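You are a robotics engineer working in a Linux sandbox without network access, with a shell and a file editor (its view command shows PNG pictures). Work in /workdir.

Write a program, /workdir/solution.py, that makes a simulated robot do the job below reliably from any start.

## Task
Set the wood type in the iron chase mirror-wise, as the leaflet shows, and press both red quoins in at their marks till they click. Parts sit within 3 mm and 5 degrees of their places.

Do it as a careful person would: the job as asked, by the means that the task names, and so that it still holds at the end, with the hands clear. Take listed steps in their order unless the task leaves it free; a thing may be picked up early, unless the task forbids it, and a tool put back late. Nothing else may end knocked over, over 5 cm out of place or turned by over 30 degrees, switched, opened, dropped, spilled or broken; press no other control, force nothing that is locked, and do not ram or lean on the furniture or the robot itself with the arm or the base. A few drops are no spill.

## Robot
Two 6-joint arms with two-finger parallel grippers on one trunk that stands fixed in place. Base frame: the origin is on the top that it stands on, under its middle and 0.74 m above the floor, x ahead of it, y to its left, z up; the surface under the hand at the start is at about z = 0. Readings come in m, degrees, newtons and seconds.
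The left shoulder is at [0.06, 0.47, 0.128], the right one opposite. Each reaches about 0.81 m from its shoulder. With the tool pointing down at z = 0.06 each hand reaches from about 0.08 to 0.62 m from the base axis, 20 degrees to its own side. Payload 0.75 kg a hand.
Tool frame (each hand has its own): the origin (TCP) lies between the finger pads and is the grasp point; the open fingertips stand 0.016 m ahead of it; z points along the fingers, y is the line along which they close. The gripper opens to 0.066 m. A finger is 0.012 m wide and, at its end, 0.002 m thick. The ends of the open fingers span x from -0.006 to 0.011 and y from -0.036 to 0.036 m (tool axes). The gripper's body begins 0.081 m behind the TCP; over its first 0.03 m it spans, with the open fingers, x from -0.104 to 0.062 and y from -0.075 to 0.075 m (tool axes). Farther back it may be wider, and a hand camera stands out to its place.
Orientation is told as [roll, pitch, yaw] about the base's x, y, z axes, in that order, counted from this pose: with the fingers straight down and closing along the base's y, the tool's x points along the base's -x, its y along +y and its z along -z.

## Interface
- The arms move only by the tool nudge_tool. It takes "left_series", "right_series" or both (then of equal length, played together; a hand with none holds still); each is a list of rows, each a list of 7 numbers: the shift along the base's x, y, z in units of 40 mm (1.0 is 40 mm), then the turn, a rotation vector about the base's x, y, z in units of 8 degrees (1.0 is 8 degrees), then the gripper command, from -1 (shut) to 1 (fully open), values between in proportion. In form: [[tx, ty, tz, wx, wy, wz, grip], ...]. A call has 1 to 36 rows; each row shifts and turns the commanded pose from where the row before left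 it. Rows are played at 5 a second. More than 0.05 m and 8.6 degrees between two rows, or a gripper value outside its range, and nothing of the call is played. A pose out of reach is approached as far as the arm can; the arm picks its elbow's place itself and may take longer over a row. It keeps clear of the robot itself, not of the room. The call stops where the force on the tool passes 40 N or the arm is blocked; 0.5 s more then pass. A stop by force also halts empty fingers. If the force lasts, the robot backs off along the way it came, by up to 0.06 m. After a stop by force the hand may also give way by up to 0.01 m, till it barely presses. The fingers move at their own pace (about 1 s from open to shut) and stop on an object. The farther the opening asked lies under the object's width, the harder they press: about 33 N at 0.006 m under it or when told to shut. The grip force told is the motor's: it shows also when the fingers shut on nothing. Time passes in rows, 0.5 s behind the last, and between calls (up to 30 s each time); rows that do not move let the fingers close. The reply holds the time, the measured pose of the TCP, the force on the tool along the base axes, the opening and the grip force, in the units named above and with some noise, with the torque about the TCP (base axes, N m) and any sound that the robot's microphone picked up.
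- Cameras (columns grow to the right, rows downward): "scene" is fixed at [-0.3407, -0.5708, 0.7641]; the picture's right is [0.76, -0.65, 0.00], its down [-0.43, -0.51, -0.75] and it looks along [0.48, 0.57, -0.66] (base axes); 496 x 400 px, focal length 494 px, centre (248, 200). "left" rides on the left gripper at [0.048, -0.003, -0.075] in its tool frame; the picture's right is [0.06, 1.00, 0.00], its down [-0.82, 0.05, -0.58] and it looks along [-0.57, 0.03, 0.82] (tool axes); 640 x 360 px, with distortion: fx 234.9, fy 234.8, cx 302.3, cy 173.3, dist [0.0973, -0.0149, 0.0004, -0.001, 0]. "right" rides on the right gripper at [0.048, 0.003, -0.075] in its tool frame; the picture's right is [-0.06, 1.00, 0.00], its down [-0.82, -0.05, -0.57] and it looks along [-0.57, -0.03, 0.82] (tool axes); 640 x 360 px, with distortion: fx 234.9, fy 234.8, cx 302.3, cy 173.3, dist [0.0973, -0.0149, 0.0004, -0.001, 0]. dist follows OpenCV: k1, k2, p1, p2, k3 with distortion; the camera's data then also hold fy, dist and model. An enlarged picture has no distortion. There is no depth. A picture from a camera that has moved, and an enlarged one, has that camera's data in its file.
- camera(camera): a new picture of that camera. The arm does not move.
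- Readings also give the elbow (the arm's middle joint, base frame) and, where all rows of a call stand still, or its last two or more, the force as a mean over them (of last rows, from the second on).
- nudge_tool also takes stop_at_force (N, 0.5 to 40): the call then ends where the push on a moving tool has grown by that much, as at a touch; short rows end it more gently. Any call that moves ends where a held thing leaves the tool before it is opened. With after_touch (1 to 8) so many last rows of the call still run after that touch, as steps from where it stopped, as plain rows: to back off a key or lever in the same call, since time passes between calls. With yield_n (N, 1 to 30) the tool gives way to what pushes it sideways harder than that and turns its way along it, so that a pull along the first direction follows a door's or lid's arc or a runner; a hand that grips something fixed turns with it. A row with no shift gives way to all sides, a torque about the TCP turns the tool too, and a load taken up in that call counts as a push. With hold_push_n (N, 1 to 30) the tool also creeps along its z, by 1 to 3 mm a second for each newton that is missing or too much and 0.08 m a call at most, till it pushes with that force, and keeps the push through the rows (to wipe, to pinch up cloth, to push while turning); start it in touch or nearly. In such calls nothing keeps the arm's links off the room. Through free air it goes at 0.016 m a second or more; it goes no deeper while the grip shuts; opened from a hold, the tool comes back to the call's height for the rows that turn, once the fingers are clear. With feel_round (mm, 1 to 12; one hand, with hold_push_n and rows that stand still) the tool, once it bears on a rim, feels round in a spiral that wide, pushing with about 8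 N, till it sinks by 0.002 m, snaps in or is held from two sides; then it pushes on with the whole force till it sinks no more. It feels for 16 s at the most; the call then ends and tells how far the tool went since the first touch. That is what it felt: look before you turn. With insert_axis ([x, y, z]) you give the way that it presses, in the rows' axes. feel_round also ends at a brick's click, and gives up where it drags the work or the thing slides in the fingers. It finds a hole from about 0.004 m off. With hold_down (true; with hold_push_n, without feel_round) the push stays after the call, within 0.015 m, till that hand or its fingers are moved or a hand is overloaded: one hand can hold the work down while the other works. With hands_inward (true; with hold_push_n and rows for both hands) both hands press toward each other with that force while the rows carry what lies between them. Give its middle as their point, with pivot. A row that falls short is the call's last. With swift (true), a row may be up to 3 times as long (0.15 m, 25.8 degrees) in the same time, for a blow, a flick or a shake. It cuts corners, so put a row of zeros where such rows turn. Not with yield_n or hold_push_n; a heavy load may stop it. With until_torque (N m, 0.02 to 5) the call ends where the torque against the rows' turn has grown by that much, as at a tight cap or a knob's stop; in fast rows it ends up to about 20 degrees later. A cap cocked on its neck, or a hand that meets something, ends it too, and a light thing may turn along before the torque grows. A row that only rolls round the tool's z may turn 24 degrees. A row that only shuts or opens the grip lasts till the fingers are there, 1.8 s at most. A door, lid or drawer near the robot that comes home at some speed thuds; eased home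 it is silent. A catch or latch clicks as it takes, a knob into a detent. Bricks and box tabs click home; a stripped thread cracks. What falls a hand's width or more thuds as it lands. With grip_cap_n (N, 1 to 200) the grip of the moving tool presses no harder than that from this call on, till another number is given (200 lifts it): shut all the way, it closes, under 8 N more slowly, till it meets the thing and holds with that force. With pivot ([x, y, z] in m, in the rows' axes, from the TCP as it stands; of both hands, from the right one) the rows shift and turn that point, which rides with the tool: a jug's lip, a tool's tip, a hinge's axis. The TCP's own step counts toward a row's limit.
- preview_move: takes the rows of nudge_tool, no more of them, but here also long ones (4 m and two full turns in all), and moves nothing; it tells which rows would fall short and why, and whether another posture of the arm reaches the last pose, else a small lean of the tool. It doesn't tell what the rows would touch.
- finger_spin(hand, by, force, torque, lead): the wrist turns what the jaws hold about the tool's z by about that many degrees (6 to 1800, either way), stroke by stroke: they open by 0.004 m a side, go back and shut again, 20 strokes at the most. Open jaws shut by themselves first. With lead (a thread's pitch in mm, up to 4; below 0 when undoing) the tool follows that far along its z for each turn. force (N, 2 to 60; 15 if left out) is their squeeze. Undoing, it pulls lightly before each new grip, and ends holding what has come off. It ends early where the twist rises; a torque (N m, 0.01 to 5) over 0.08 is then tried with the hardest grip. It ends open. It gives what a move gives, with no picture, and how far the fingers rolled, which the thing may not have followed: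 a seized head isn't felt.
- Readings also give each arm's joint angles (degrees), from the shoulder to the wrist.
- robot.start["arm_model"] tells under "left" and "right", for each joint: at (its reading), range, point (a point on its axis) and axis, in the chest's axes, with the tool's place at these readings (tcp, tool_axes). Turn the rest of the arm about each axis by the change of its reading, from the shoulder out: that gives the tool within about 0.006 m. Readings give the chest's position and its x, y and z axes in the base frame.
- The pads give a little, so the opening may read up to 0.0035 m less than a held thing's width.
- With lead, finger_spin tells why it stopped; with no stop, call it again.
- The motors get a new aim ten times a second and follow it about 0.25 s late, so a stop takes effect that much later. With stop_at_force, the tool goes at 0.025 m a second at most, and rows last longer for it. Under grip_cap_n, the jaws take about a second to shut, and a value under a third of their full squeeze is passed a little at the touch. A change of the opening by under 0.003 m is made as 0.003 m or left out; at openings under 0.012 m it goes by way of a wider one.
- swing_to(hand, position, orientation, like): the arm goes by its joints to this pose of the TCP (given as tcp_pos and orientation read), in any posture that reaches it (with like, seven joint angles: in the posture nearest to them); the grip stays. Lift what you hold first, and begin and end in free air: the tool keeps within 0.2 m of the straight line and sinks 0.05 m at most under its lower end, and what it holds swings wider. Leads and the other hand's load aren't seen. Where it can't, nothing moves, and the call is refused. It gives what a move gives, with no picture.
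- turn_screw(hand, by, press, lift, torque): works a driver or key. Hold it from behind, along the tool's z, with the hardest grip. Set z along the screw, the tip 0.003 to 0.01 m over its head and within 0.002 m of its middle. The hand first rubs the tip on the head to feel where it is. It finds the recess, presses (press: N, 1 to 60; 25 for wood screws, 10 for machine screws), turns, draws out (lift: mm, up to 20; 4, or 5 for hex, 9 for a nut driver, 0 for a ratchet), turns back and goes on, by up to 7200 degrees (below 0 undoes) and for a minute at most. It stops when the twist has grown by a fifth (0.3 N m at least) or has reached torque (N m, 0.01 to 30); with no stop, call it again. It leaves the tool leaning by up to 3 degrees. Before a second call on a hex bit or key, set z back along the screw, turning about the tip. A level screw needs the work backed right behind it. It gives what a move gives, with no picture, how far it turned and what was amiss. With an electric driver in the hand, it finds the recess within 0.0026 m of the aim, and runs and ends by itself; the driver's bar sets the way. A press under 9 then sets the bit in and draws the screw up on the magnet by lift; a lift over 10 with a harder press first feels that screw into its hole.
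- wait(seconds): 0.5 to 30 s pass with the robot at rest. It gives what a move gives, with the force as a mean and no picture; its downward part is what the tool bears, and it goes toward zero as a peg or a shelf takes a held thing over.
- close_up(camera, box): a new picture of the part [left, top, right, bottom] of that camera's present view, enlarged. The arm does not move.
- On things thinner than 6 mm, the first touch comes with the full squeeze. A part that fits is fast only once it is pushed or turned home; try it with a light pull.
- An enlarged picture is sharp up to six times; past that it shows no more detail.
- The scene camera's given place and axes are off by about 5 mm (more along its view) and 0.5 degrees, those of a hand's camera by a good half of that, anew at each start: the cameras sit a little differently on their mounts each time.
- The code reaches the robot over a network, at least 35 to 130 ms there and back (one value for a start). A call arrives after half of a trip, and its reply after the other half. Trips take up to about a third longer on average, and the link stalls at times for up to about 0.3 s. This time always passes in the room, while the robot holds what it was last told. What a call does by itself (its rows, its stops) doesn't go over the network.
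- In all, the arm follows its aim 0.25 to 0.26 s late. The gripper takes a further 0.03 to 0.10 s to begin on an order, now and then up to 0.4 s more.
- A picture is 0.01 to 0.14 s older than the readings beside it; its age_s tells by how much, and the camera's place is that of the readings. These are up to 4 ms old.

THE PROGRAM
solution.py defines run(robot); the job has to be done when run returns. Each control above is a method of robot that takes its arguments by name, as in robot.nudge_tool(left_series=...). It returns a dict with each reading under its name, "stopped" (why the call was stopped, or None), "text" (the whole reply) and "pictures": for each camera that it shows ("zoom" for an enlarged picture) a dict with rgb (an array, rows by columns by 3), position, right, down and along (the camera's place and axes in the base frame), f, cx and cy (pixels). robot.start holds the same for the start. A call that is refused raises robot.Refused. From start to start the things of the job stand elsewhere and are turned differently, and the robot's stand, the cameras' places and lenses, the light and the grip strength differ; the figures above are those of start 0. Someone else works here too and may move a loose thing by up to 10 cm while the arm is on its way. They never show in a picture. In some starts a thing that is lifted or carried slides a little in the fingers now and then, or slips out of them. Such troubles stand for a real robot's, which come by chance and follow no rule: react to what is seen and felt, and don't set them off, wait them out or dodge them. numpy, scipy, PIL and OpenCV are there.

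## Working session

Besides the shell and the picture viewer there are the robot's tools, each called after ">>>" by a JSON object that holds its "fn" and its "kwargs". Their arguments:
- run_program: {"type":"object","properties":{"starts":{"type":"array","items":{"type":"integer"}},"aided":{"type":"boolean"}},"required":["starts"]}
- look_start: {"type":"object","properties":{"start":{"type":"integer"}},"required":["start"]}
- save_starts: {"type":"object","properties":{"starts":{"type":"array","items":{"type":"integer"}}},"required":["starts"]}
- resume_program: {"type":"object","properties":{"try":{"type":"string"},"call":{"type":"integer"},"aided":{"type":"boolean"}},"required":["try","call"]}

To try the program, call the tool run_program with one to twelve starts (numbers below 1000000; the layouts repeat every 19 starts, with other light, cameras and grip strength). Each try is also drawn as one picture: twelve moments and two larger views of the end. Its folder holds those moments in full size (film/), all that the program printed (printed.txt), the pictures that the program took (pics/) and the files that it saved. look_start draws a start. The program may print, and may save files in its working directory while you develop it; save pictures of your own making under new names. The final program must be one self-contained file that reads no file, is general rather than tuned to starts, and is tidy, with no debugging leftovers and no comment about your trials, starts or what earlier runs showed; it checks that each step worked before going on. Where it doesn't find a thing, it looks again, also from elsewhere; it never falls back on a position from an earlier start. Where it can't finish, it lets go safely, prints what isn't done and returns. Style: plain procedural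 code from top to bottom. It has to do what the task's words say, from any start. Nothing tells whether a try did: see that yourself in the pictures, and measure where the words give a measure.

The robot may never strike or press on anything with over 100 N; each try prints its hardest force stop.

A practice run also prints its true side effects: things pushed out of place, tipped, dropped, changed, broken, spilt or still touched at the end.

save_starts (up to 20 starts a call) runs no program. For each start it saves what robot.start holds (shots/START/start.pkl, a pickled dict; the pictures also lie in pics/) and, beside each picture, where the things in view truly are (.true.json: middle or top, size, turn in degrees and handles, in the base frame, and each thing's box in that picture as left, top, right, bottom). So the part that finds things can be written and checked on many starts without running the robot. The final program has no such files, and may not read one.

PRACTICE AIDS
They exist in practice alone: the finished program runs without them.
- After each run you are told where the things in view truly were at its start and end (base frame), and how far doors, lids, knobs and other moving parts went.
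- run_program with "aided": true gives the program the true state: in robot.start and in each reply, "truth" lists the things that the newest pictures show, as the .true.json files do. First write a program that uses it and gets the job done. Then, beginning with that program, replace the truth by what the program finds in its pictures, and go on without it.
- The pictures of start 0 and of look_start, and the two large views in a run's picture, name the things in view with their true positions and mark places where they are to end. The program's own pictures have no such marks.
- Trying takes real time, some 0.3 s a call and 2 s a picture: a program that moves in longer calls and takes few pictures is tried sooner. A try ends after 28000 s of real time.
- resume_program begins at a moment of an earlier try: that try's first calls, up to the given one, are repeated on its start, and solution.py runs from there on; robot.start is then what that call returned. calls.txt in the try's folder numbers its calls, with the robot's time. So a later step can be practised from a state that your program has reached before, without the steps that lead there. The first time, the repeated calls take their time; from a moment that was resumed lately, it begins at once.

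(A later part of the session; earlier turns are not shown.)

```bash
cd /workdir && cat src/f_plan.py src/g_hand.py
```

```text
# ---------------------------------------------------------------- planning

HOVER = 45          # how far above its grip the hand comes and goes
FINGER_POINTS = np.array([(x, y, z) for z in (0, 5, 10, 16, 23, 32, 45, 60)
                          for x in np.linspace(-5 - 0.36 * z, 5 + 0.2 * z, 3) for y in (0.1 * z, 2 + 0.45 * z)]
                         + [(27, 24, 61), (-32, 36, 75), (18, 30, 84)])
BODY_POINTS = np.array([(x, y * side, z) for side in (1, -1) for x, y, z in (
    (62, 21, 79), (75, 21, 98), (75, 21, 140), (25, 75, 97), (-35, 75, 97), (25, 75, 130), (-35, 75, 130),
    (-72, 45, 97), (-108, 18, 97), (-108, 18, 135), (30, 35, 190), (-30, 35, 190), (30, 30, 250), (-30, 30, 250))])


def hand_points(opening):
    finger = FINGER_POINTS + Y * opening / 2
    return np.r_[finger, finger * (1, -1, 1), BODY_POINTS]


def stacked(solids):
    return np.array([np.resize(solid, (10, 4)) for solid in solids])


def clearance(points, solids):
    """For each point, how far it is from the nearest of the stacked solids at least."""
    return (solids[..., :3] @ points.T - solids[..., 3:]).max(1).min(0)


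def room_without(job, part):
    """The solids that the hand has to keep off while it deals with this part."""
    return stacked(solids_of(other for other in job.parts if other is not part) + grown([job.leaflet], 8)
                   + [moved(job.chase, solid) for solid in CHASE.solids] + grown(TRUNK, 10))


def hand_room(hand, opening, room):
    points = apply(hand, hand_points(opening))
    body = len(BODY_POINTS)
    gaps = clearance(points, room)
    return min(gaps[:-body].min(), gaps[-body:].min() - 7, points[-body:, 2].min() - 7)


def trunk_room(hand, opening):
    return clearance(apply(hand, hand_points(opening)), stacked(TRUNK)).min()


def awkwardness(arm, hand):
    """How badly a pose suits the arm; infinite where it is out of reach."""
    q = joints_to(arm, shift(z=HOVER) @ hand)
    if np.any((q < LOWEST + 4 * DEG) | (q > HIGHEST - 5 * DEG)):
        return np.inf
    _, _, elbow, _, pitch, roll = q / DEG
    excess = np.array([(55 - elbow) / 12, (35 - pitch) / 12, (pitch - 105) / 8, (abs(roll) - 145) / 12,
                       np.arccos(min(hand[2, 2], 1)) / DEG / 22])
    return (excess.clip(0) ** 2).sum()


def cost_at(arm, hand, opening, room):
    cost = awkwardness(arm, hand)
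    if cost == np.inf:
        return cost
    gap = hand_room(hand, opening, room)
    return cost + (max(0, 11 - gap) / 4) ** 2 if gap > 1 else np.inf


def route(job, arm, goal):
    """The stops of a way through free air to the goal, drawn in and lifted as far as need be."""
    room = room_without(job, arm.load and arm.load.part)

    def gap(hand):
        gaps = [hand_room(hand, arm.opening if arm.load is None else arm.width, room)]
        if arm.load:
            points = apply(hand @ inv(arm.load.grip), part_points(arm.load.part.kind))
            gaps += [clearance(points, room).min(), points[:, 2].min()]
        return min(gaps)

    def drawn_in(hand, reach, lift):
        line = (hand[:3, 3] - arm.shoulder) * (1, 1, 0)
        radius = np.linalg.norm(line)
        return shift(*line * (np.clip(radius, 240, reach) / radius - 1) + Z * lift) @ hand

    enough = min(9, gap(arm.hand) - 1, gap(goal) - 1)
    best = (-np.inf, [goal])
    for detour in (None, (480, 25), (400, 25), (320, 25), (400, 80), (280, 80)):
        stops = [drawn_in(hand, *detour) for hand in (arm.hand, goal) if detour] + [goal]
        if all(within_reach(arm, stop) for stop in stops):
            hands = [hand_at(arm, q) for start, end in zip([arm.hand] + stops, stops)
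                     for q in path(arm, start, end, 70)]
            least = min(gap(hand) if trunk_room(hand, arm.width) > 30 or apart(hand, goal)[0] < 90
                        or apart(hand, arm.hand)[0] < 90 else 0 for hand in hands)
            if least >= enough:
                return stops
            best = max(best, (least, stops), key=lambda one: one[0])
    return best[1]


def travel(job, arm, goal):
    for other in job.arms:
        if other is not arm and apart(other.hand, station(other, *REST))[0] > 30:
            for stop in route(job, other, station(other, *REST)):
                move(other, stop, 200)
    for stop in route(job, arm, goal):
        move(arm, stop, 120 if arm.load else 200)


def allowed(arm, hand, opening):
    """Whether the robot, which keeps clear of itself, lets the hand go there."""
    if trunk_room(hand, opening) > 40:
        return True
    line = (hand[:3, 3] - arm.shoulder) * (1, 1, 0)
    stops = [shift(*line * (300 / np.linalg.norm(line) - 1) + Z * 90) @ hand, shift(z=HOVER) @ hand, hand]
    aims = [tool_at(arm, q) for start, end in zip([arm.hand] + stops, stops) for q in path(arm, start, end, 500)]
    rows = [row[:6] + [2 * opening / OPEN - 1] for row in rows_for(arm, aims, 10)]
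    return 'short' not in arm.robot.preview_move(**{arm.name + '_series': rows})['text']


def span(kind, grip):
    """The part's width between the jaws."""
    return abs(grip[:3, 1]) @ kind.size


def open_for(kind, grip):
    return min(span(kind, grip) + 14, OPEN)


def setting_grips(kind):
    """The grips (the hand in the part's frame) with which a part can go into the chase."""
    height = 14 if kind is QUOIN else 11 if kind is THICK else kind.size[2] / 2 - 0.5
    leans = (0, 10, -10) + (20, -20) * (kind is not QUOIN and kind is not THICK)
    return [shift(z=height + 0.04 * abs(lean)) @ turn(Z * yaw) @ turn(Y * lean * DEG)
            for yaw in (0, np.pi) for lean in leans]


def moving_grips(kind, pose, depth):
    """The grips, this far below its top at the most, with which a part can be lifted from wherever it lies."""
    grips = []
    up = pose[2, :3]
    for jaws in np.r_[np.eye(3), -np.eye(3)]:
        if abs(jaws) @ kind.size < 50 and abs(jaws @ up) < 0.6:
            level = np.eye(4)
            level[:3, 0] = np.cross(jaws, up) / np.linalg.norm(np.cross(jaws, up))
            level[:3, 1:3] = np.c_[jaws, np.cross(level[:3, 0], jaws)]
            half = abs(level[:3, 2]) @ kind.size / 2
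            level[:3, 3] = kind.middle[:3, 3] + level[:3, 2] * max(half - depth, 7.5 - half, 0)
            grips += [level @ turn(Y * lean * DEG) for lean in (0, 15, -15, 27, -27, 38, -36, 47)]
    return grips


def uprightness(kind, pose):
    """The part's pose, told in that one of its like-looking ways which stands most upright."""
    return max((pose @ half for half in kind.turns), key=lambda T: round(T[2, 2], 3))


def free_rests(job, kind, room, count, tumbled):
    """Poses on free table in which the part could be put down, with a cost for being cramped."""
    faces = ways_to_lie(kind, True)[:3 if tumbled else 1]
    points = part_points(kind)
    for _ in range(12 * count):
        x, y, yaw = job.dice.uniform(30, 480), job.dice.normal(0, 170), job.dice.uniform(-np.pi, np.pi)
        pose = upright(x, y, 0, yaw) @ faces[job.dice.integers(len(faces))]
        corners = apply(pose, points)
        gap = clearance(corners, room).min()
        if gap > 12 and corners[:, 0].min() > 0 and abs(y) < 450:
            yield pose, (max(0, 28 - gap) / 10) ** 2
            count -= 1
            if not count:
                return


def endings_for(job, kind, place):
    """The arms and grips that can hold a part at this place in the chase, the best first."""
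    outside = stacked(grown([job.leaflet], 15) + grown(TRUNK, 32))
    endings = []
    for arm in job.arms:
        for grip in setting_grips(kind):
            hand = job.chase @ place @ grip
            cost = cost_at(arm, hand, span(kind, grip) + 5, outside) + awkwardness(arm, hand)
            endings += [(cost, arm, grip, half) for half in kind.turns[:2]]
    return sorted(endings, key=lambda ending: ending[0])


def plan(job, part, place):
    """The next step for a part: an arm, a grip, and a pose on the table unless it goes straight to its place."""
    kind = part.kind
    part.pose = uprightness(kind, part.pose)
    room = room_without(job, part)
    endings = endings_for(job, kind, place)

    def straight_in(pose, ask):
        best = Record(cost=np.inf)
        for cost, arm, grip, half in endings if pose[2, 2] > 0.98 else ():
            if cost < best.cost:
                hand, opening = pose @ half @ grip, open_for(kind, grip)
                cost += cost_at(arm, hand, opening, room)
                if cost < best.cost and (allowed(arm, hand, opening) if ask else trunk_room(hand, opening) > 32):
                    best = Record(cost=cost, arm=arm, grip=grip, opening=opening, half=half, rest=None)
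        return best

    best = straight_in(part.pose, True)
    if best.cost < 6:
        return best
    for spare, depth, brush in ((14, 13, 0), (7, 8, 0), (5, 7, 2)):
        picks = [(cost_at(arm, part.pose @ grip, span(kind, grip) + spare, room - (0, 0, 0, brush)), arm, grip)
                 for arm in job.arms for grip in moving_grips(kind, part.pose, depth)]
        picks = [(cost, arm, grip) for cost, arm, grip in sorted(picks, key=lambda pick: pick[0])
                 if cost < np.inf and allowed(arm, part.pose @ grip, span(kind, grip) + spare)]
        rests = [(cramp + 5 + min(straight_in(pose, False).cost, 40 - 15 * pose[2, 2] + abs(pose[1, 3]) / 40), pose)
                 for pose, cramp in free_rests(job, kind, room, 350 * bool(picks), part.pose[2, 2] < 0.5)]
        for ahead, pose in sorted(rests, key=lambda rest: rest[0]):
            for cost, arm, grip in picks:
                if cost + ahead >= best.cost:
                    break
                put = way_down(arm, kind, grip, pose, room)
                if cost + ahead + put.cost < best.cost:
                    best = Record(cost=cost + ahead + put.cost, arm=arm, grip=grip, opening=span(kind, grip) + spare,
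                                  half=np.eye(4), rest=put)
        if best.cost < np.inf:
            return best
    raise Trouble('no hand can get at the %s' % kind.name)


def way_down(arm, kind, grip, pose, room):
    """How to let go of a part so that it comes to lie in this pose; it may tip the last few degrees."""
    best = Record(cost=np.inf)
    lean = np.arctan2(-(pose @ grip)[2, 0], (pose @ grip)[2, 2]) / DEG
    if abs((pose @ grip)[2, 1]) > 0.1:
        return best
    for tip in (0, 8, 15) if abs(lean) > 30 else (0,):
        if -40 < lean - tip * np.sign(lean) < 52:
            release = grounded(kind, pose @ grip @ turn(-Y * tip * np.sign(lean) * DEG) @ inv(grip))
            hand, opening = release @ grip, open_for(kind, grip)
            cost = cost_at(arm, hand, opening, room) + (tip / 10) ** 2
            if cost < best.cost and trunk_room(hand, opening) > 32:
                best = Record(cost=cost, pose=pose, release=release)
    return best


# ---------------------------------------------------------------- handling

def around(kind, pose, margin):
    return apply(pose, kind.corners + margin * np.sign(kind.corners - kind.middle[:3, 3]) * (1, 1, 0.3))


def in_the_way(job, part):
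    """The solids that may hide a part."""
    return solids_of(other for other in job.parts if other is not part) + [moved(job.chase, solid)
                                                                          for solid in CHASE.solids]


def nearest_like(kind, pose, expected):
    return min((pose @ half for half in kind.turns), key=lambda T: apart(T, expected)[1])


def lose(job, part):
    """Notes that a part has gone from its place, so that it is sought round there."""
    job.parts = [other for other in job.parts if other is not part]
    job.lost.append(Record(kind=part.kind, spot=middle_of(part.kind, part.pose)))
    if part.slot:
        part.slot.part = None


def identify(job, arm, part):
    """Makes sure, from close by, what the part is and how it lies; returns its pose as this arm sees it."""
    find_parts(job, [look(arm)])
    kind, level = part.kind, apply(part.pose, part.kind.corners)[:, 2].min()
    view, others = look(arm, around(kind, part.pose, 16)), in_the_way(job, part)
    found = fit_part(view, kind, part.pose, looseness(kind, part.pose, 3, 2.5, 0.6, 3), others, 4)
    if not part.sure or found.share < 0.7:
        fallen = kind if kind is QUOIN or part.pose[2, 2] < 0.9 or part.sure else None
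        kinds = [other for other in KINDS if other.colour == kind.colour and (other.size[0] > 60) == (kind.size[0] > 60)
                 and (other is kind or part.pose[2, 2] > 0.9)]
        points = middle_of(kind, part.pose) + [x * part.pose[:3, 0] * max(1, kind.size[0] / 40) + y * part.pose[:3, 1]
                                               + z * part.pose[:3, 2] for x in (-9, 9) for y in (-9, 9) for z in (-9, 9)]
        found = max(match(view, kinds, points, level, fallen, others) + [found], key=merit)
    note('identify', part, found, view)
    if found.share < 0.55 or found.hits < 1.2 * found.kind.size[:2].sum():
        lose(job, part)
        raise Trouble('the %s is not where it was' % kind.name)
    seen = nearest_like(found.kind, found.pose, part.pose)
    distance, angle = apart(seen @ found.kind.middle, part.pose @ kind.middle)
    part.kind, part.pose, part.sure = found.kind, grounded(found.kind, seen, level), True
    job.parts = [other for other in job.parts if other is part or other.slot or not overlap(part, other)]
    if found.kind is not kind or distance > 9 or angle > 8 * DEG:
        raise Trouble('the %s lies otherwise than thought' % found.kind.name)
    return seen


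def check_grip(job, arm):
    """Measures how the held part sits between the fingers."""
    kind, grip = arm.load.part.kind, arm.load.grip
    if arm.width < span(kind, grip) - 4:
        raise Trouble('the %s has slipped out' % kind.name)
    long = kind.size[0] > 60
    view = look(arm, None if long else around(kind, arm.hand @ inv(grip), 8))
    spread = carried(grip, sigmas(1.5, 0.4, 0.15 if long else 1.5, 0.6, 1.5, 0.6))
    found = fit_part(view, kind, view.hand @ inv(grip), spread, reach=2.5)
    if found.share < 0.72:
        starts = [view.hand @ shift(x, 0, z) @ turn(Y * pitch * DEG) @ inv(grip)
                  for x in (-4, 0, 4) for z in ((0,) if long else (0, -4)) for pitch in range(-24, 25, 8)]
        other = max((fit_part(view, kind, T, 1.5 * spread) for T in starts), key=merit)
        found = other if merit(other) > merit(found) + 15 else found
    note('grip', arm.load.part, found, view)
    if found.share < 0.45:
        raise Trouble('the %s cannot be made out in the hand' % kind.name)
    arm.load.grip = inv(found.pose) @ view.hand


def pick_up(job, part, step):
    kind, arm, grip = part.kind, step.arm, step.grip
    arm.opening = OPEN
    hover = shift(z=HOVER) @ part.pose @ grip
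    lookout = shift(z=20) @ hover @ shift(x=50)
    long = kind.size[0] > 60 and cost_at(arm, shift(z=-30) @ lookout, OPEN, room_without(job, part)) < 30
    travel(job, arm, lookout if long else hover)
    count = len(job.parts)
    seen = identify(job, arm, part)
    if len(job.parts) > count and hand_room(seen @ grip, step.opening, room_without(job, part)) < 1:
        raise Trouble('something has come to lie beside the %s' % kind.name)
    arm.opening = step.opening
    move(arm, shift(z=20) @ seen @ grip, 80)
    view = look(arm, around(kind, seen, 7) if kind.size[0] < 60 else None)
    found = fit_part(view, kind, seen, looseness(kind, seen, 1, 1, 0.3, 0.5), in_the_way(job, part), 2.5)
    note('second', part, found, view)
    if found.share < 0.45:
        raise Trouble('the %s is no longer below the hand' % kind.name)
    settle(arm, found.pose @ grip, 1.3, 50)
    grip = inv(found.pose) @ arm.hand
    set_jaws(arm, 0)
    if abs(arm.width + 1 - span(kind, grip)) > 3:
        raise Trouble('the jaws have missed the %s' % kind.name)
    square = max(np.r_[np.eye(3), -np.eye(3)], key=lambda axis: axis @ grip[:3, 1])
    grip[:3, :3] = turn(np.cross(grip[:3, 1], square))[:3, :3] @ grip[:3, :3]
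    grip[:3, 3] -= square * (square @ (grip - kind.middle)[:3, 3])
    arm.load = Record(part=part, grip=grip)
    move(arm, shift(z=HOVER) @ arm.hand, 60)
    check_grip(job, arm)


def let_go(arm, pose, gap):
    """Stops pressing, opens the jaws by this gap and rises from the part, which is left in this pose."""
    part = arm.load.part
    move(arm, arm.hand, 30, (0, 0, -0.3))
    opening = max(span(part.kind, arm.load.grip) + gap, 12.5)
    part.pose, arm.load = pose, None
    set_jaws(arm, opening)
    move(arm, shift(z=HOVER) @ arm.hand, 40)


def put_down(job, arm, rest):
    part = arm.load.part
    travel(job, arm, shift(z=HOVER) @ rest.release @ arm.load.grip)
    part.pose = arm.hand @ inv(arm.load.grip)
    find_parts(job, [look(arm)])
    if clearance(apply(rest.pose, part_points(part.kind)), room_without(job, part)).min() < 8:
        raise Trouble('the place for the %s is taken' % part.kind.name)
    check_grip(job, arm)
    hand = rest.release @ arm.load.grip
    move(arm, shift(z=6) @ hand, 60)
    move(arm, shift(z=-1.5) @ hand, 20, (0, 0, -1.5))
    let_go(arm, shift(*(arm.hand - hand)[:2, 3]) @ rest.pose, 12)
```

```bash
cd /workdir && cat src/h_set.py src/i_run.py; cat dev/dbg.py dev/hooks.py
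```

```text
# ---------------------------------------------------------------- work in the chase

def see_chase(job, view):
    """The chase's pose as this view shows it, which takes up what error is left in the arm's readings."""
    if view.arm.load:
        view.arm.load.part.pose = view.hand @ inv(view.arm.load.grip)
    spread = carried(inv(job.chase) @ view.hand, sigmas(2.5, 2.5, 2.5, 0.6, 0.6, 0.6))
    found = fit(view, CHASE, job.chase, spread, (12, 6, 3, 2), solids_of(job.parts))
    note('chase', None, found, view)
    return found.pose if found.share > 0.4 else job.chase


def measure(job, view, chase, part, guesses):
    """Finds a part standing on the chase's floor near one of these places; tells whether it is there."""
    kind = part.kind
    others = [moved(chase @ inv(job.chase), solid) for solid in in_the_way(job, part)]
    found = max((fit_part(view, kind, chase @ guess, looseness(kind, guess, 1.5, 0.4, 0.4, 1.5), others, 2)
                 for guess in guesses), key=merit)
    place = inv(chase) @ found.pose
    note('place', part, found, view, place)
    if found.share < 0.55 or place[2, 3] > 2.5 or place[2, 2] < np.cos(3 * DEG):
        return False
    part.pose = job.chase @ place
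    return True


def place_of(job, part):
    return inv(job.chase) @ part.pose


def shortfall(job, slot):
    """How far the slot's part has yet to go toward the far wall."""
    return (slot.home - place_of(job, slot.part))[0, 3]


def measure_close(job, arm, part):
    """Measures a part in the chase from right above it."""
    place = place_of(job, part)
    chase = see_chase(job, look(arm))
    view = look(arm, around(part.kind, chase @ place, 10) if part.kind.size[0] < 60 else None)
    return (measure(job, view, chase, part, [shift(x) @ place for x in (0, -3, 3)])
            or measure(job, view, chase, part, [shift(x, y) @ place @ turn(Z * yaw * DEG * 42 / part.kind.size.max())
                                                for x in (-8, -4, 0, 4) for y in (-6, -2, 2) for yaw in (-10, 0, 10)]))


def inspect(job, slots):
    """Measures where the parts of these slots lie, from above and if need be from close by."""
    x = np.mean([slot.home[0, 3] for slot in slots])
    room = room_without(job, None)
    hands = [job.chase @ shift(x, 0, 125) @ turn(X * lean * DEG) @ turn(Z * np.pi) for lean in (0, 12, -12)]
    _, arm, hand = min(((cost_at(arm, shift(z=-HOVER) @ hand, OPEN, room) + 0.1 * k, arm, hand)
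                        for arm in job.arms for k, hand in enumerate(hands)), key=lambda way: way[0])
    arm.opening = OPEN
    travel(job, arm, hand)
    view = look(arm, apply(job.chase, [(x - 65, -112, WALL), (x - 65, 112, WALL), (x + 65, 0, WALL)]))
    chase = see_chase(job, view)
    for slot in slots:
        part = slot.part
        guesses = [shift(x) @ place_of(job, part) for x in np.arange(shortfall(job, slot), -slot.short - 9, -3)]
        if not measure(job, view, chase, part, guesses):
            _, arm, grip, _ = endings_for(job, part.kind, place_of(job, part))[0]
            arm.opening = OPEN
            travel(job, arm, shift(z=HOVER) @ part.pose @ grip)
            if not measure_close(job, arm, part):
                lose(job, part)


def way_in(job, slot):
    """The pose in which a slot's part is set down, and how far to the right of it it first comes down."""
    def corners(slots):
        return np.concatenate([apply(place_of(job, other.part), other.kind.corners) for other in slots if other.part])

    start, gap = shift(x=-slot.short) @ slot.home, slot.gap
    if slot.kind is THIN:
        start[0, 3] = corners(slot.after)[:, 0].min() - slot.short - THIN.size[1] / 2
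    elif slot.after:
        gap += np.clip(apply(start, slot.kind.corners)[:, 1].max() - corners(slot.after)[:, 1].min(), 0, 12)
    return start, gap


def press_part(arm, chase, pose, force):
    """Brings the held part to a pose in the chase and presses; gives the pose that it has got to."""
    move(arm, chase @ pose @ arm.load.grip, 20, chase[:3, :3] @ force)
    return inv(chase) @ arm.hand @ inv(arm.load.grip)


def set_down(job, arm, slot):
    """Brings the held part down on the chase's floor, against what lies to its left."""
    start, gap = way_in(job, slot)
    left = apply(start, slot.kind.corners)[:, 1].max()
    tilted = shift(y=left) @ turn(-X * slot.tilt) @ shift(y=-left) @ start
    for _ in range(3):
        travel(job, arm, job.chase @ shift(0, -gap, 35) @ tilted @ arm.load.grip)
        check_grip(job, arm)
        chase = see_chase(job, look(arm))
        settle(arm, chase @ shift(0, -gap, 19 if slot.tilt else 24) @ tilted @ arm.load.grip)
        low, weight = shift(0, -gap, slot.low) @ tilted, 2 * bool(slot.tilt)
        if slot.tilt:
            place = press_part(arm, chase, shift(z=6) @ low, (0, 0, 0))
            trace('near', inv(tilted) @ place)
            place = press_part(arm, chase, low, (slot.lean, 0, -weight))
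        else:
            settle(arm, chase @ low @ arm.load.grip, 1.2, 40)
            place = inv(chase) @ arm.hand @ inv(arm.load.grip)
        trace('low', inv(tilted) @ place)
        aside = 0.5
        for force in (3, 5.5, 8):
            for pose in [shift(z=slot.low) @ tilted] * (force == 3) + [start]:
                down = 3 if pose is start else weight
                place = press_part(arm, chase, shift(y=aside) @ pose, (slot.lean, force, -down))
                aside = np.clip(place[1, 3] - pose[1, 3], -3, 7)
                trace('down' if pose is start else 'left', inv(start) @ place)
            if place[2, 3] < (4.5 if slot.kind is QUOIN else 3):
                return chase
        move(arm, arm.hand, 30, (0, 0, 0))
        move(arm, shift(z=30) @ arm.hand, 30)
    raise Trouble('the %s does not go down into its place' % slot.kind.name)


def press_home(arm, hand):
    """Presses down harder and harder till it clicks."""
    for force in (8, 14, 20, 25, 29, 33):
        if 'click' in arm.heard:
            break
        move(arm, hand, 20, -force * Z)
        trace('press %d' % force, inv(hand) @ arm.hand, arm)
    return 'click' in arm.heard


def insert(job, arm, slot):
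    part = arm.load.part
    arm.heard = ''
    chase = set_down(job, arm, slot)
    if part.kind is QUOIN:
        slot.clicked = press_home(arm, arm.hand)
    place = inv(chase) @ arm.hand @ inv(arm.load.grip)
    let_go(arm, job.chase @ upright(*place[:2, 3], 0, heading(place)), 4)
    set_jaws(arm, OPEN)
    if not measure_close(job, arm, part):
        lose(job, part)
        raise Trouble('the %s is not where it was set down' % part.kind.name)
    slot.part, part.slot = part, slot


def push_home(job, slots, force):
    """Pushes parts toward the far wall with the tips of the shut fingers, leaning so that they touch them low."""
    fingers = [turn(-Y * 28 * DEG) @ shift(x=-2) @ turn(Z * yaw) for yaw in (np.pi / 2, -np.pi / 2)]
    outside = stacked(grown([job.leaflet], 15) + grown(TRUNK, 25))
    places = [place_of(job, slot.part) for slot in slots]
    behind = [shift(place[0, 3] - slot.kind.size[1] / 2 - 5, place[1, 3]) for slot, place in zip(slots, places)]
    _, arm, tips = min(((sum(cost_at(arm, job.chase @ spot @ tips, 0, outside) for spot in behind), arm, tips)
                        for arm in job.arms for tips in fingers), key=lambda way: way[0])
    arm.opening = OPEN
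    travel(job, arm, job.chase @ shift(z=50) @ behind[len(slots) // 2] @ tips)
    chase = see_chase(job, look(arm))
    set_jaws(arm, 0)
    for slot, spot in zip(slots, behind):
        first, last = (12.5, 8.5) if slot.kind is THICK else (6, 5.5)
        home = shift(slot.home[0, 3] - slot.kind.size[1] / 2, spot[1, 3], last)
        move(arm, chase @ shift(z=30) @ spot @ tips, 60)
        settle(arm, chase @ shift(z=first) @ spot @ tips, 2, 40)
        move(arm, chase @ home @ tips, 20, chase[:3, 0] * force)
        trace('push ' + slot.kind.name, inv(home) @ inv(chase) @ arm.hand @ inv(tips))
        move(arm, shift(*chase[:3, :3] @ (-5, 0, 1)) @ arm.hand, 30, (0, 0, 0))
        trace('back', inv(home) @ inv(chase) @ arm.hand @ inv(tips))
        move(arm, shift(*chase[:3, :3] @ (-6, 0, 22)) @ arm.hand, 50)
    move(arm, shift(z=30) @ arm.hand, 60)


# ---------------------------------------------------------------- the job

def new_slot(kind, home, after, short, low, tilt=0, gap=3.5, lean=0):
    """Where a part belongs in the chase, and how it goes in after those of the given slots.

    It comes down this much short of its place and a gap to the right of it, till its left end is this
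    low over the floor. Tilted (degrees), it rests with its right end on the rim while it slides left.
    It leans (N) on what lies beyond it.
    """
    return Record(kind=kind, home=home, after=after, short=short, low=low, tilt=tilt * DEG, gap=gap, lean=lean,
                  part=None, clicked=False)


def new_row(kinds, far, short):
    left, slots = BREADTH, []
    for kind in kinds:
        home = upright(far - TYPE_LENGTH / 2, left - 0.25 - kind.size[0] / 2, 0, -np.pi / 2)
        slots.append(new_slot(kind, home, slots[-1:], short, 14 if len(slots) == len(kinds) - 1 else 2.5))
        left -= kind.size[0] + 0.25
    return slots


def new_stages():
    """The slots in the leaflet's order, in groups that are filled and then pushed home together."""
    first, thin, second, thick, quoins = DEPTH - np.cumsum([0, TYPE_LENGTH, THIN.size[1], TYPE_LENGTH, THICK.size[1]])
    row = new_row(FIRST_ROW, first, 6.5)
    groups = (row + [new_slot(THIN, upright((thin + second) / 2, 0, 0, -np.pi / 2), row, 9, 0, 3.3, 6)],
              new_row(SECOND_ROW, second, 9),
              [new_slot(THICK, upright((thick + quoins) / 2, 0, 0, -np.pi / 2), [], 6.3, 0, 3.3, 6, 0.5)],
              [new_slot(QUOIN, shift((quoins - DEPTH) / 2, y), [], 0, 2, 6.5, 3.5, 0.5) for y in (MARK, -MARK)])
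    return [Record(slots=slots, forces=[3, 5, 8], measured=True) for slots in groups]


def look_round(job, spot):
    """Wide views of the table round this spot."""
    arm = min(job.arms, key=lambda arm: np.linalg.norm((spot - arm.shoulder)[:2]))
    line = spot - arm.shoulder
    bearing, radius = -arm.side * np.arctan2(line[1], line[0]) / DEG, np.hypot(*line[:2])
    views = []
    for roll, aside, short in ((0, 0, 0), (90, 0, 0), (-90, 0, 0), (0, 0, 90), (45, -70, -30), (-45, 70, -30)):
        distance = np.clip(radius - short, 190, 480)
        hand = station(arm, bearing + aside / distance / DEG, distance, 170, roll)
        if cost_at(arm, shift(z=-HOVER) @ hand, OPEN, room_without(job, None)) < 20 and trunk_room(hand, OPEN) > 40:
            arm.opening = OPEN
            travel(job, arm, hand)
            views.append(look(arm))
    return views


def choose(job, slot):
    """A loose part that is of the slot's kind, or else the likeliest to be; looks for more where there is none."""
    kind = slot.kind
    while job.lost:
        lost = job.lost.pop()
        find_parts(job, look_round(job, lost.spot), lost.kind)
    while True:
        loose = [part for part in job.parts if part.slot is None and part.kind.colour == kind.colour]
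        fitting = [part for part in loose if part.kind is kind]
        if fitting:
            return min(fitting, key=lambda part: abs(part.pose[1, 3] - (job.chase @ slot.home)[1, 3]))
        doubtful = [part for part in loose if not part.sure and part.rivals.get(kind.name, 0) > 0.6 * part.merit]
        if doubtful:
            part = max(doubtful, key=lambda part: part.rivals[kind.name] / part.merit)
            part.kind = kind
            return part
        if not job.surveys:
            return None
        aside = job.surveys.pop()
        for arm in job.arms:
            arm.opening = OPEN
            travel(job, arm, station(arm, *REST))
            find_parts(job, survey(arm, aside), kind)


def recover(job):
    """Leaves both hands empty and in free air."""
    for arm in job.arms:
        load = arm.load
        if load and arm.width < span(load.part.kind, load.grip) - 4:
            load.part.pose, arm.load = arm.hand @ inv(load.grip), None
            lose(job, load.part)
        if arm.load is None and 1 < arm.width < 50 and arm.opening == 0:
            set_jaws(arm, arm.width + 6)
        if arm.hand[2, 3] < 55:
            move(arm, shift(z=60 - arm.hand[2, 3]) @ arm.hand, 40)
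        if arm.load:
            kind, room = load.part.kind, room_without(job, load.part)
            rests = [way_down(arm, kind, load.grip, pose, room) for pose, _ in free_rests(job, kind, room, 400, True)]
            put_down(job, arm, min(rests, key=lambda rest: rest.cost))


def next_step(job):
    """Does the first thing that is missing; tells whether there was anything that could be done."""
    for stage in job.stages:
        for slot in stage.slots:
            if slot.part is None:
                part = choose(job, slot)
                if part is None:
                    return False
                step = plan(job, part, way_in(job, slot)[0])
                tell(part, step)
                part.pose = part.pose @ step.half
                pick_up(job, part, step)
                if step.rest:
                    put_down(job, step.arm, step.rest)
                else:
                    insert(job, step.arm, slot)
                return True
        if not stage.measured:
            inspect(job, stage.slots)
            stage.measured = True
            return True
        short = [slot for slot in stage.slots if slot.kind is not QUOIN and shortfall(job, slot) > 1.5]
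        if short and stage.forces:
            stage.measured = False
            push_home(job, stage.slots[-1:] if stage.slots[-1].kind is THIN else short, stage.forces.pop(0))
            for slot in short:
                slot.part.pose = shift(*job.chase[:3, 0] * shortfall(job, slot)) @ slot.part.pose
            return True
    return False


def get_bearings(job):
    for arm in job.arms:
        calibrate_camera(arm)
    for arm in job.arms:
        job.views += survey(arm)
    if not find_chase(job):
        raise Trouble('the chase is not to be seen')
    for arm in job.arms:
        calibrate_arm(job, arm)
    find_leaflet(job)
    find_parts(job, job.views)


def set_forme(job):
    troubles = 0
    for _ in range(90):
        try:
            recover(job)
            if not next_step(job):
                break
        except Trouble as trouble:
            print('Trying again:', trouble)
            troubles += 1
            if troubles > 30:
                break
    for stage in job.stages:
        inspect(job, [slot for slot in stage.slots if slot.part])


def run(robot):
    job = Record(arms=[new_arm(robot, 'left', 1), new_arm(robot, 'right', -1)], views=[], sightings=[], parts=[],
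                 lost=[], stages=new_stages(), surveys=[-5, 5], dice=np.random.default_rng(0))
    try:
        get_bearings(job)
        set_forme(job)
    except Trouble as trouble:
        print('Not done:', trouble)
    recover(job)
    for arm in job.arms:
        travel(job, arm, station(arm, *REST))
"""Development logging: wraps run() and gives note/trace/tell."""
import hooks,numpy as np,cv2,types,pickle,time,os,traceback,builtins
def save(G,job,path):
    class P(pickle.Pickler):
        def persistent_id(s,o):
            if isinstance(o,(hooks.Recorder,hooks.Replay)): return 'robot'
            if isinstance(o,types.SimpleNamespace):
                if hasattr(o,'turns'): return o.name
                if hasattr(o,'tones') or hasattr(o,'hit'): return 'view'
    job.n=job.arms[0].robot.n
    with open(path,'wb') as f: P(f).dump((job,[(a.lens.focal,a.lens.centre,a.lens.dist) for a in job.arms]))
def restore(G,path,robot):
    kinds={k.name:k for k in G['KINDS']}
    class U(pickle.Unpickler):
        def persistent_load(s,i): return robot if i=='robot' else None if i=='view' else kinds[i]
    job,lenses=U(open(path,'rb')).load();job.views=[]
    for a,(f,c,d) in zip(job.arms,lenses): a.lens=types.SimpleNamespace(focal=f,centre=c,dist=d,rgb=np.zeros((360,640,3),np.uint8))
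    return job
def attach(G,replay=None,resume=None):
    S=types.SimpleNamespace(**G);DEG=G['DEG'];st=types.SimpleNamespace(robot=None,t0=time.time(),f=None,job=None,im=None,key=None)
    def log(*a):
        print('[%d]'%st.robot.n,*a,file=st.f or None,flush=True)
    def six(T): return ' '.join('%.1f'%v for v in G['untwist'](T)/(1,1,1,DEG,DEG,DEG))
    def note(what,part,found,view,extra=None):
        s='%s %s share %.2f n %d strain %.1f'%(what,found.kind.name if hasattr(found,'kind') else '',found.share,len(found.marks),found.strain)
        if hasattr(found,'lead'): s+=' lead %.0f'%found.lead
        if what=='grip': s+=' | moved '+six(G['inv'](view.hand)@found.pose@view.arm.load.grip)+' | grip '+six(G['inv'](found.pose)@view.hand)+' w %.1f'%view.arm.width
        elif what=='chase': s+=' | '+six(G['inv'](st.job.chase)@found.pose)
        elif extra is not None: s+=' | '+six(extra)
        else: s+=' | '+six(found.pose)
        log('   ',s)
        if st.f:
            os.makedirs('fit',exist_ok=True)
            key=(st.robot.n,id(view));st.im=hooks.draw(S,view,found,im=st.im if st.key==key else None,k=1280/view.rgb.shape[1]*0.625,mask=False);st.key=key
            cv2.imwrite('fit/%04d_%s.jpg'%(st.robot.n,what),st.im[:,:,::-1])
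            job=st.job
            others=G['in_the_way'](job,part) if what in('identify','second','place') else G['solids_of'](job.parts) if what=='chase' else []
            pickle.dump(dict(what=what,n=st.robot.n,kind=found.kind.name if hasattr(found,'kind') else '',pose=found.pose,share=found.share,camera=view.camera,hand=view.hand,mount=view.arm.mount,width=view.arm.width,others=others,arm=view.arm.name),st.cases);st.cases.flush()
    def trace(what,T,arm=None):
        r=st.robot.last;log('   ',what,six(T),*([r.get(arm.name+'_wrist_force'),[l for l in r['text'].split('\n') if 'click' in l or 'sound' in l or 'hear' in l]] if arm else []))
    def tell(part,step):
        log(part.kind.name,six(part.pose),step.arm.name,'cost %.1f'%step.cost,'grip',six(step.grip),'' if step.rest is None else 'via '+six(step.rest.pose),'t %.0f'%(time.time()-st.t0))
    def pr(*a):
        builtins.print('[%d]'%st.robot.n,*a)
        if st.f: log('!!',*a)
    G.update(note=note,trace=trace,tell=tell,print=pr)
    gb=G['get_bearings']
    def get_bearings(job):
        st.job=job;gb(job)
        if st.f: pickle.dump(dict(chase=job.chase,leaflet=job.leaflet,arms={a.name:(a.mount,a.offset) for a in job.arms},parts=[(p.kind.name,p.pose) for p in job.parts],n=st.robot.n),open('bearings.pkl','wb'))
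        log('chase',six(job.chase),[np.round(a.offset/DEG,1) for a in job.arms],len(job.sightings))
        log([(p.kind.name.replace('letter ',''),*np.round(p.pose[:2,3]).astype(int).tolist()) for p in job.parts])
    G['get_bearings']=get_bearings
    ns=G['next_step']
    def next_step(job):
        st.job=job
        if st.f:
            os.makedirs('jobs',exist_ok=True);save(G,job,'jobs/%04d.pkl'%st.robot.n)
        return ns(job)
    G['next_step']=next_step
    run0=G['run']
    def run(robot):
        if replay: st.robot=robot
        else: st.robot=hooks.Recorder(robot);st.f=open('dbg.txt','w');st.cases=open('cases.pkl','wb')
        try:
            if resume:
                job=st.job=restore(G,resume(robot),st.robot);st.robot.n=job.n
                (G.get('after_resume') or G['set_forme'])(job)
            else: run0(st.robot)
            for stage in st.job.stages:
                log('END',' | '.join('%s %s'%(s.kind.name.replace('letter ',''),'-' if s.part is None else ' '.join('%.1f'%v for v in (G['untwist'](G['inv'](s.home)@G['place_of'](st.job,s.part))/(1,1,1,DEG,DEG,DEG))[[1,0,2,5]])) for s in stage.slots))
        except hooks.End as e: pr('cut off',e)
        except Exception:
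            traceback.print_exc();log(traceback.format_exc())
    G['run']=run
    return st
import pickle, numpy as np, cv2, time
np.set_printoptions(precision=2,suppress=True,linewidth=200)
def pack(r):
    d=dict(r)
    d['pictures']={c:{a:(cv2.imencode('.png',b)[1] if a=='rgb' else b) for a,b in p.items()} for c,p in r.get('pictures',{}).items()}
    return d
def unpack(r):
    d=dict(r)
    d['pictures']={c:{a:(cv2.imdecode(b,1) if a=='rgb' else b) for a,b in p.items()} for c,p in r.get('pictures',{}).items()}
    return d
LIMIT=[1100,3000]
class Recorder:
    def __init__(s,robot):
        s.robot=robot;s.start=robot.start;s.Refused=robot.Refused;s.f=open('log.pkl','wb');s.n=0;s.last=robot.start;s.t0=time.time()
        pickle.dump(('start',{},pack(robot.start)),s.f)
    def __getattr__(s,name):
        if name.startswith('__'): raise AttributeError(name)
        def call(**k):
            if s.n>LIMIT[0] or time.time()-s.t0>LIMIT[1]: raise End('limit')
            r=getattr(s.robot,name)(**k);s.n+=1;s.last=r;pickle.dump((name,k,pack(r)),s.f);s.f.flush();return r
        return call
def read(run): return read_path(f'/workdir/runs/{run}/log.pkl')
def read_path(p):
    out=[]
    with open(p,'rb') as f:
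        while True:
            try: out.append(pickle.load(f))
            except Exception: return out
class End(BaseException): pass
class Replay:
    class Refused(Exception): pass
    def __init__(s,run,strict=False):
        s.L=read(run);s.n=0;s.start=s.last=unpack(s.L[0][2]);s.strict=strict
    def __getattr__(s,name):
        if name.startswith('__'): raise AttributeError(name)
        def call(**k):
            s.n+=1
            if s.n>=len(s.L): raise End('log over')
            if s.L[s.n][0]!=name: raise End(f'diverged at {s.n}: {name} / {s.L[s.n][0]}')
            s.last=unpack(s.L[s.n][2]);return s.last
        return call
def montage(ims,path='/workdir/view/a.png',n=3,size=(640,360),labels=None):
    ims=[cv2.resize(i,size,interpolation=cv2.INTER_AREA) if size else i.copy() for i in ims]
    for k,i in enumerate(ims): cv2.putText(i,str(labels[k] if labels else k),(4,16),0,0.5,(0,255,0),1,cv2.LINE_AA)
    while len(ims)%n: ims.append(ims[0]*0)
    cv2.imwrite(path,np.vstack([np.hstack(ims[i:i+n]) for i in range(0,len(ims),n)])[:,:,::-1])
def draw(S,view,found,im=None,k=1,mask=True):
    if im is None:
        im=((view.rgb/255.)**0.7*255).astype(np.uint8)
        if mask:
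            cs,_=cv2.findContours(view.covered.astype(np.uint8),cv2.RETR_LIST,cv2.CHAIN_APPROX_NONE);cv2.drawContours(im,cs,-1,(0,120,255),1)
        im=cv2.resize(im,None,fx=k,fy=k,interpolation=cv2.INTER_CUBIC)
    if found is None or not len(found.marks): return im
    uv=S.project(view,S.apply(S.inv(view.camera)@found.pose,found.marks[:,0]))
    for i,p in enumerate(uv):
        c=(0,255,255) if not hasattr(found,'hit') else (0,255,0) if found.hit[i]>0.4 else (255,0,0)
        cv2.circle(im,tuple(np.round(((p+.5)*k-.5)*8).astype(int).tolist()),7,c,-1,cv2.LINE_AA,3)
    return im
```

```bash
cd /workdir && ls runs | tail -30 && cat dev/lg.sh dev/rd.py dev/pic.py dev/mf.py && cat runs/019_start1/printed.txt | head -60
```

```text
013_start12
013_start3
013_start5
013_start9
014_start0
014_start15
015_start0
015_start1
016_start0
016_start1
017_start0
017_start1
017_start2
017_start3
018_start10
018_start11
018_start12
018_start13
018_start2
018_start3
018_start4
018_start5
018_start6
018_start7
018_start8
018_start9
019_start0
019_start1
019_start2
019_start3
#!/bin/bash
# lg.sh run from to
awk -v a=$2 -v b=$3 '{n=substr($1,2,length($1)-2)+0; if(n>=a&&n<=b) print}' /workdir/runs/$1/dbg.txt | sed 's/     / /; s/letter //; s/share //; s/strain/st/' | cut -c1-${4:-135}
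import sys;sys.path.insert(0,'/workdir/dev');import hooks,numpy as np
L=hooks.read(sys.argv[1])
for a in sys.argv[2:]:
  i,j=map(int,a.split('-'))
  for n in range(i,j+1):
    name,k,r=L[n]
    if name!='nudge_tool': print(n,name);continue
    s=[x for x in k if 'series' in x][0];arm=s.split('_')[0];R=np.array(k[s])
    print(n,arm[0],len(R),'d',R[:,:3].sum(0)*40,'g %.0f'%((R[-1,6]+1)*33),'pos',np.array(r[arm+'_tcp_pos'])*1000,r[arm+'_orientation'],'F',r.get(arm+'_mean force',r[arm+'_wrist_force']),'w %.1f'%(r[arm+'_width']*1000),r.get('heard') or '',(r['stopped'] or '')[:60])
import sys;sys.path.insert(0,'/workdir/dev');import hooks,numpy as np
ims=[];labs=[]
for a in sys.argv[1:]:
    if '_' in a: L=hooks.read(a);continue
    n=int(a)
    while not L[n][2].get('pictures'): n+=1
    ims.append(((list(hooks.unpack(L[n][2])['pictures'].values())[0]['rgb']/255)**.75*255).astype(np.uint8));labs.append(n)
hooks.montage(ims,n=min(3,len(ims)),size=(560,315),labels=labs)
import sys,cv2,glob,numpy as np
run=sys.argv[1];ims=[];labs=[]
for a in sys.argv[2:]:
    for f in sorted(glob.glob(f'/workdir/runs/{run}/fit/{int(a):04d}_*')):
        ims.append(cv2.imread(f)[:,:,::-1].copy());labs.append(f.split('/')[-1][:-4])
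import hooks
hooks.montage(ims,n=2 if len(ims)>1 else 1,size=(800,450) if len(ims)>1 else (1280,720),labels=labs)
[307] Trying again: the narrow spacer is not where it was
[640] Trying again: the thick reglet is not where it was
[1101] cut off limit
```

View /workdir/runs/019_start2/film.png

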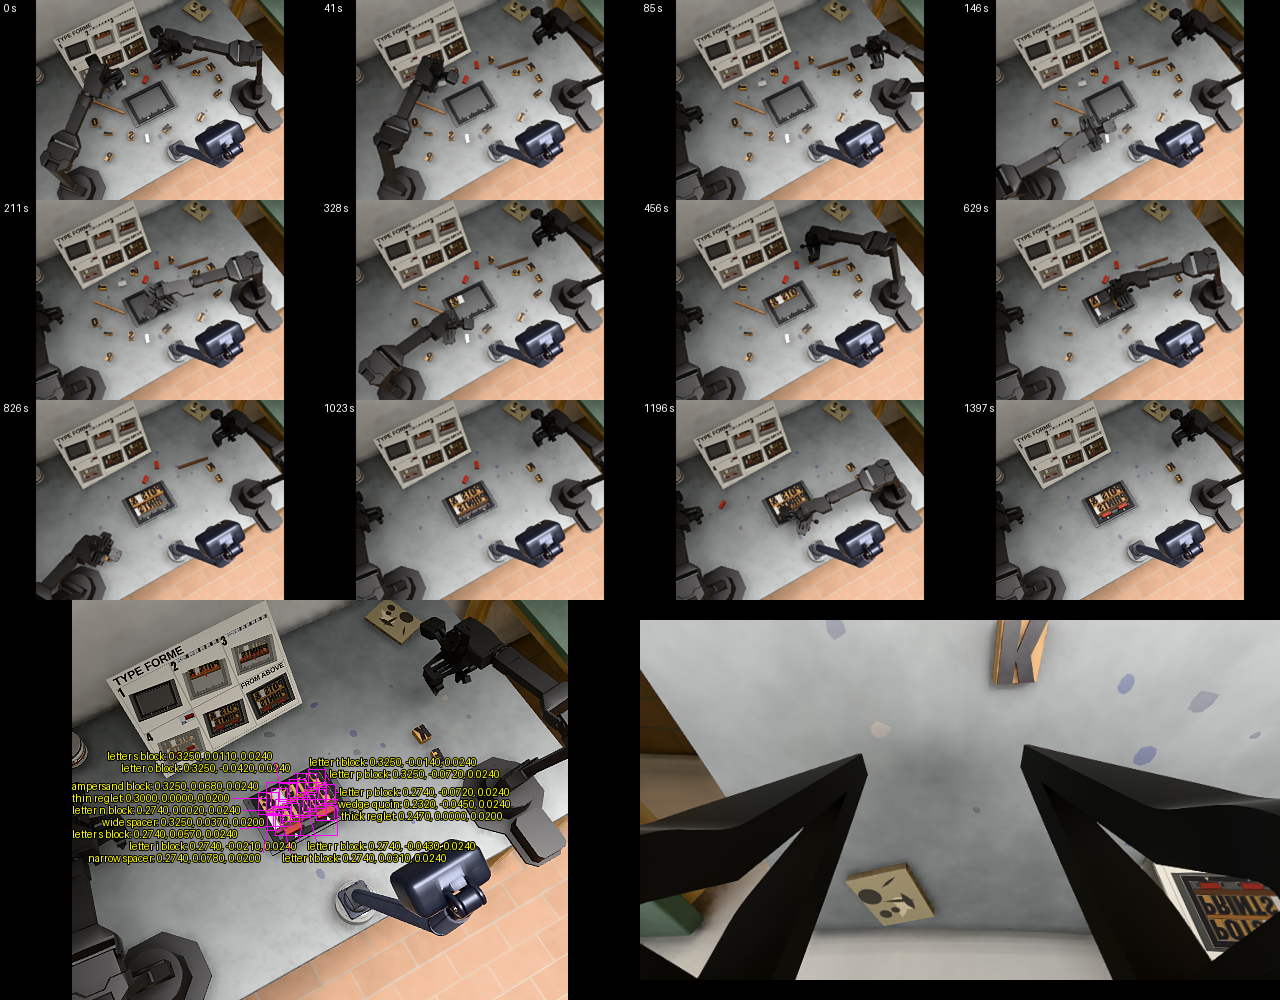

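```bash
cd /workdir && dev/lg.sh 019_start1 585 700 150; python3 dev/rd.py 019_start1 598-612
```

```text
[585] back -5.7 2.3 0.6 -0.2 0.9 1.0
[589] chase  0.74 n 428 st 1.4 | 0.8 -0.0 -1.0 -0.0 0.5 -0.0
[589] place thick reglet 0.81 n 391 st 1.1 | -39.0 9.2 -0.6 -0.1 0.7 -89.9
[591] chase  0.64 n 364 st 0.3 | 0.4 0.3 -0.8 0.2 0.1 0.1
[595] push thick reglet 0.8 3.5 0.1 0.3 1.2 1.0
[596] back -5.3 2.5 1.2 0.1 1.2 1.0
[600] chase  0.59 n 426 st 1.2 | 0.9 -0.3 -1.0 -0.1 0.4 -0.1
[600] place thick reglet 0.33 n 408 st 0.4 | -42.5 8.7 -0.5 -0.1 0.7 -89.9
[602] chase  0.78 n 369 st 0.2 | -0.5 -0.2 -0.4 -0.2 -0.0 -0.0
[603] place thick reglet 0.49 n 276 st 5.0 | -39.0 12.1 -0.8 0.1 0.9 -90.0
[603] place thick reglet 0.49 n 296 st 2.7 | -39.1 2.2 -0.5 -0.2 0.6 -90.0
[616] thick reglet 127.6 -192.8 6.6 -15.3 -116.9 121.3 right cost 52.9 grip 0.0 -0.9 8.0 86.8 -28.1 -28.1 via 456.7 6.1 85.9 -1.3 90.0 1.3 t 1461
[620] identify thick reglet 0.76 n 376 st 0.5 | 127.7 -188.5 5.8 89.5 -11.6 -11.4
[622] second thick reglet 0.71 n 302 st 1.9 | 128.8 -189.1 5.1 -15.4 -119.5 119.4
[626] grip thick reglet 0.88 n 194 st 1.8 | moved 1.4 0.0 0.0 0.0 -1.4 0.0 | grip -1.5 -0.8 8.0 87.0 -27.1 -27.1 w 14.6
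[631] grip thick reglet 0.90 n 198 st 1.7 | moved -1.8 0.0 -0.0 -0.0 0.7 -0.0 | grip -0.0 -1.9 7.9 86.9 -27.7 -27.7 w 14.6
[636] thick reglet 456.1 7.9 85.9 -1.3 90.0 1.3 left cost 50.9 grip -72.9 0.0 8.0 48.3 -94.8 -94.8 via 132.9 -19.7 85.9 59.1 75.2 -59.1 t 1517
[640] identify thick reglet 0.17 n 79 st 1.3 | 454.7 10.7 85.7 -1.7 89.9 1.5
[640] !! Trying again: the thick reglet is not where it was
[653] thick reglet 453.4 93.9 6.8 66.5 69.1 71.7 left cost 51.0 grip -0.0 0.7 8.0 -90.0 -0.2 0.2 via 123.4 3.1 6.5 48.9 94.2 94.2 t 1570
[656] identify thick reglet 0.87 n 418 st 0.8 | 452.2 94.3 6.1 66.9 69.5 71.6
[658] second thick reglet 0.91 n 279 st 0.3 | 452.6 94.6 6.3 67.0 69.4 71.6
[662] grip thick reglet 0.85 n 222 st 1.3 | moved -1.0 -0.0 -0.1 0.1 0.2 0.2 | grip 0.3 1.1 8.0 -90.1 -0.6 0.3 w 14.6
[667] grip thick reglet 0.82 n 227 st 1.1 | moved -0.1 -0.1 -0.2 0.0 0.1 -0.0 | grip 0.5 1.2 7.9 -90.1 -0.7 0.3 w 14.6
[688] thick reglet 123.0 4.5 6.5 48.9 94.2 94.2 left cost 45.5 grip 0.0 1.0 8.0 -90.0 -0.0 -0.0 via 144.6 -19.9 6.5 69.1 69.5 69.5 t 1614
[691] identify thick reglet 0.85 n 418 st 1.2 | 121.4 3.8 4.9 48.7 94.5 93.9
[693] second thick reglet 0.87 n 283 st 0.4 | 121.8 4.2 5.2 48.7 94.5 93.9
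[697] grip thick reglet 0.89 n 222 st 0.6 | moved -1.0 -0.1 -0.1 -0.0 0.1 0.2 | grip 0.1 0.5 7.9 -90.0 -0.2 -0.1 w 14.6
[700] grip thick reglet 0.93 n 221 st 1.0 | moved 1.2 0.0 -0.1 0.0 0.5 -0.1 | grip -1.1 0.6 8.0 -90.0 -0.5 0.4 w 14.6
598 l 7 d [ 0.17  0.35 30.06] g 0 pos [211.9  -2.6  83.9] [27.2, -1.5, -90.7] F [1.3, -6.5, -0.5] w 0.0  
599 l 22 d [35.59 -3.85 67.78] g 66 pos [248.5  -8.2 152.2] [-1.4, -1.6, -0.4] F [1.2, -3.9, 0.5] w 66.0  
600 close_up
601 l 22 d [ -4.2    2.63 -70.17] g 66 pos [244.3  -1.7  81.1] [1.1, -1.1, -90.6] F [1.5, -2.2, 0.2] w 66.0  
602 camera
603 camera
604 l 7 d [ -4.82  18.75 101.79] g 66 pos [240.7  12.9 182.5] [1.0, -2.1, -68.5] F [2.4, -6.5, 1.1] w 66.0  
605 camera
606 l 22 d [2.11 4.13 0.29] g 66 pos [241.6  17.  184.2] [-2.1, -1.0, 21.7] F [2.9, -6.6, 3.0] w 66.0  
607 camera
608 l 36 d [-8.03 -0.65  6.97] g 66 pos [236.5  14.6 185.5] [2.1, 0.8, -153.2] F [4.6, -11.1, 3.7] w 66.0 thud 
609 l 4 d [ 0.94 -2.07 -6.93] g 66 pos [236.1  15.2 184.9] [2.0, 1.0, -158.3] F [1.6, -2.8, 0.7] w 66.0  
610 camera
611 l 22 d [-20.6   66.48  -3.52] g 66 pos [214.4  80.5 185.7] [0.9, -2.3, -68.7] F [1.7, -5.5, 2.2] w 66.0  
612 camera
```

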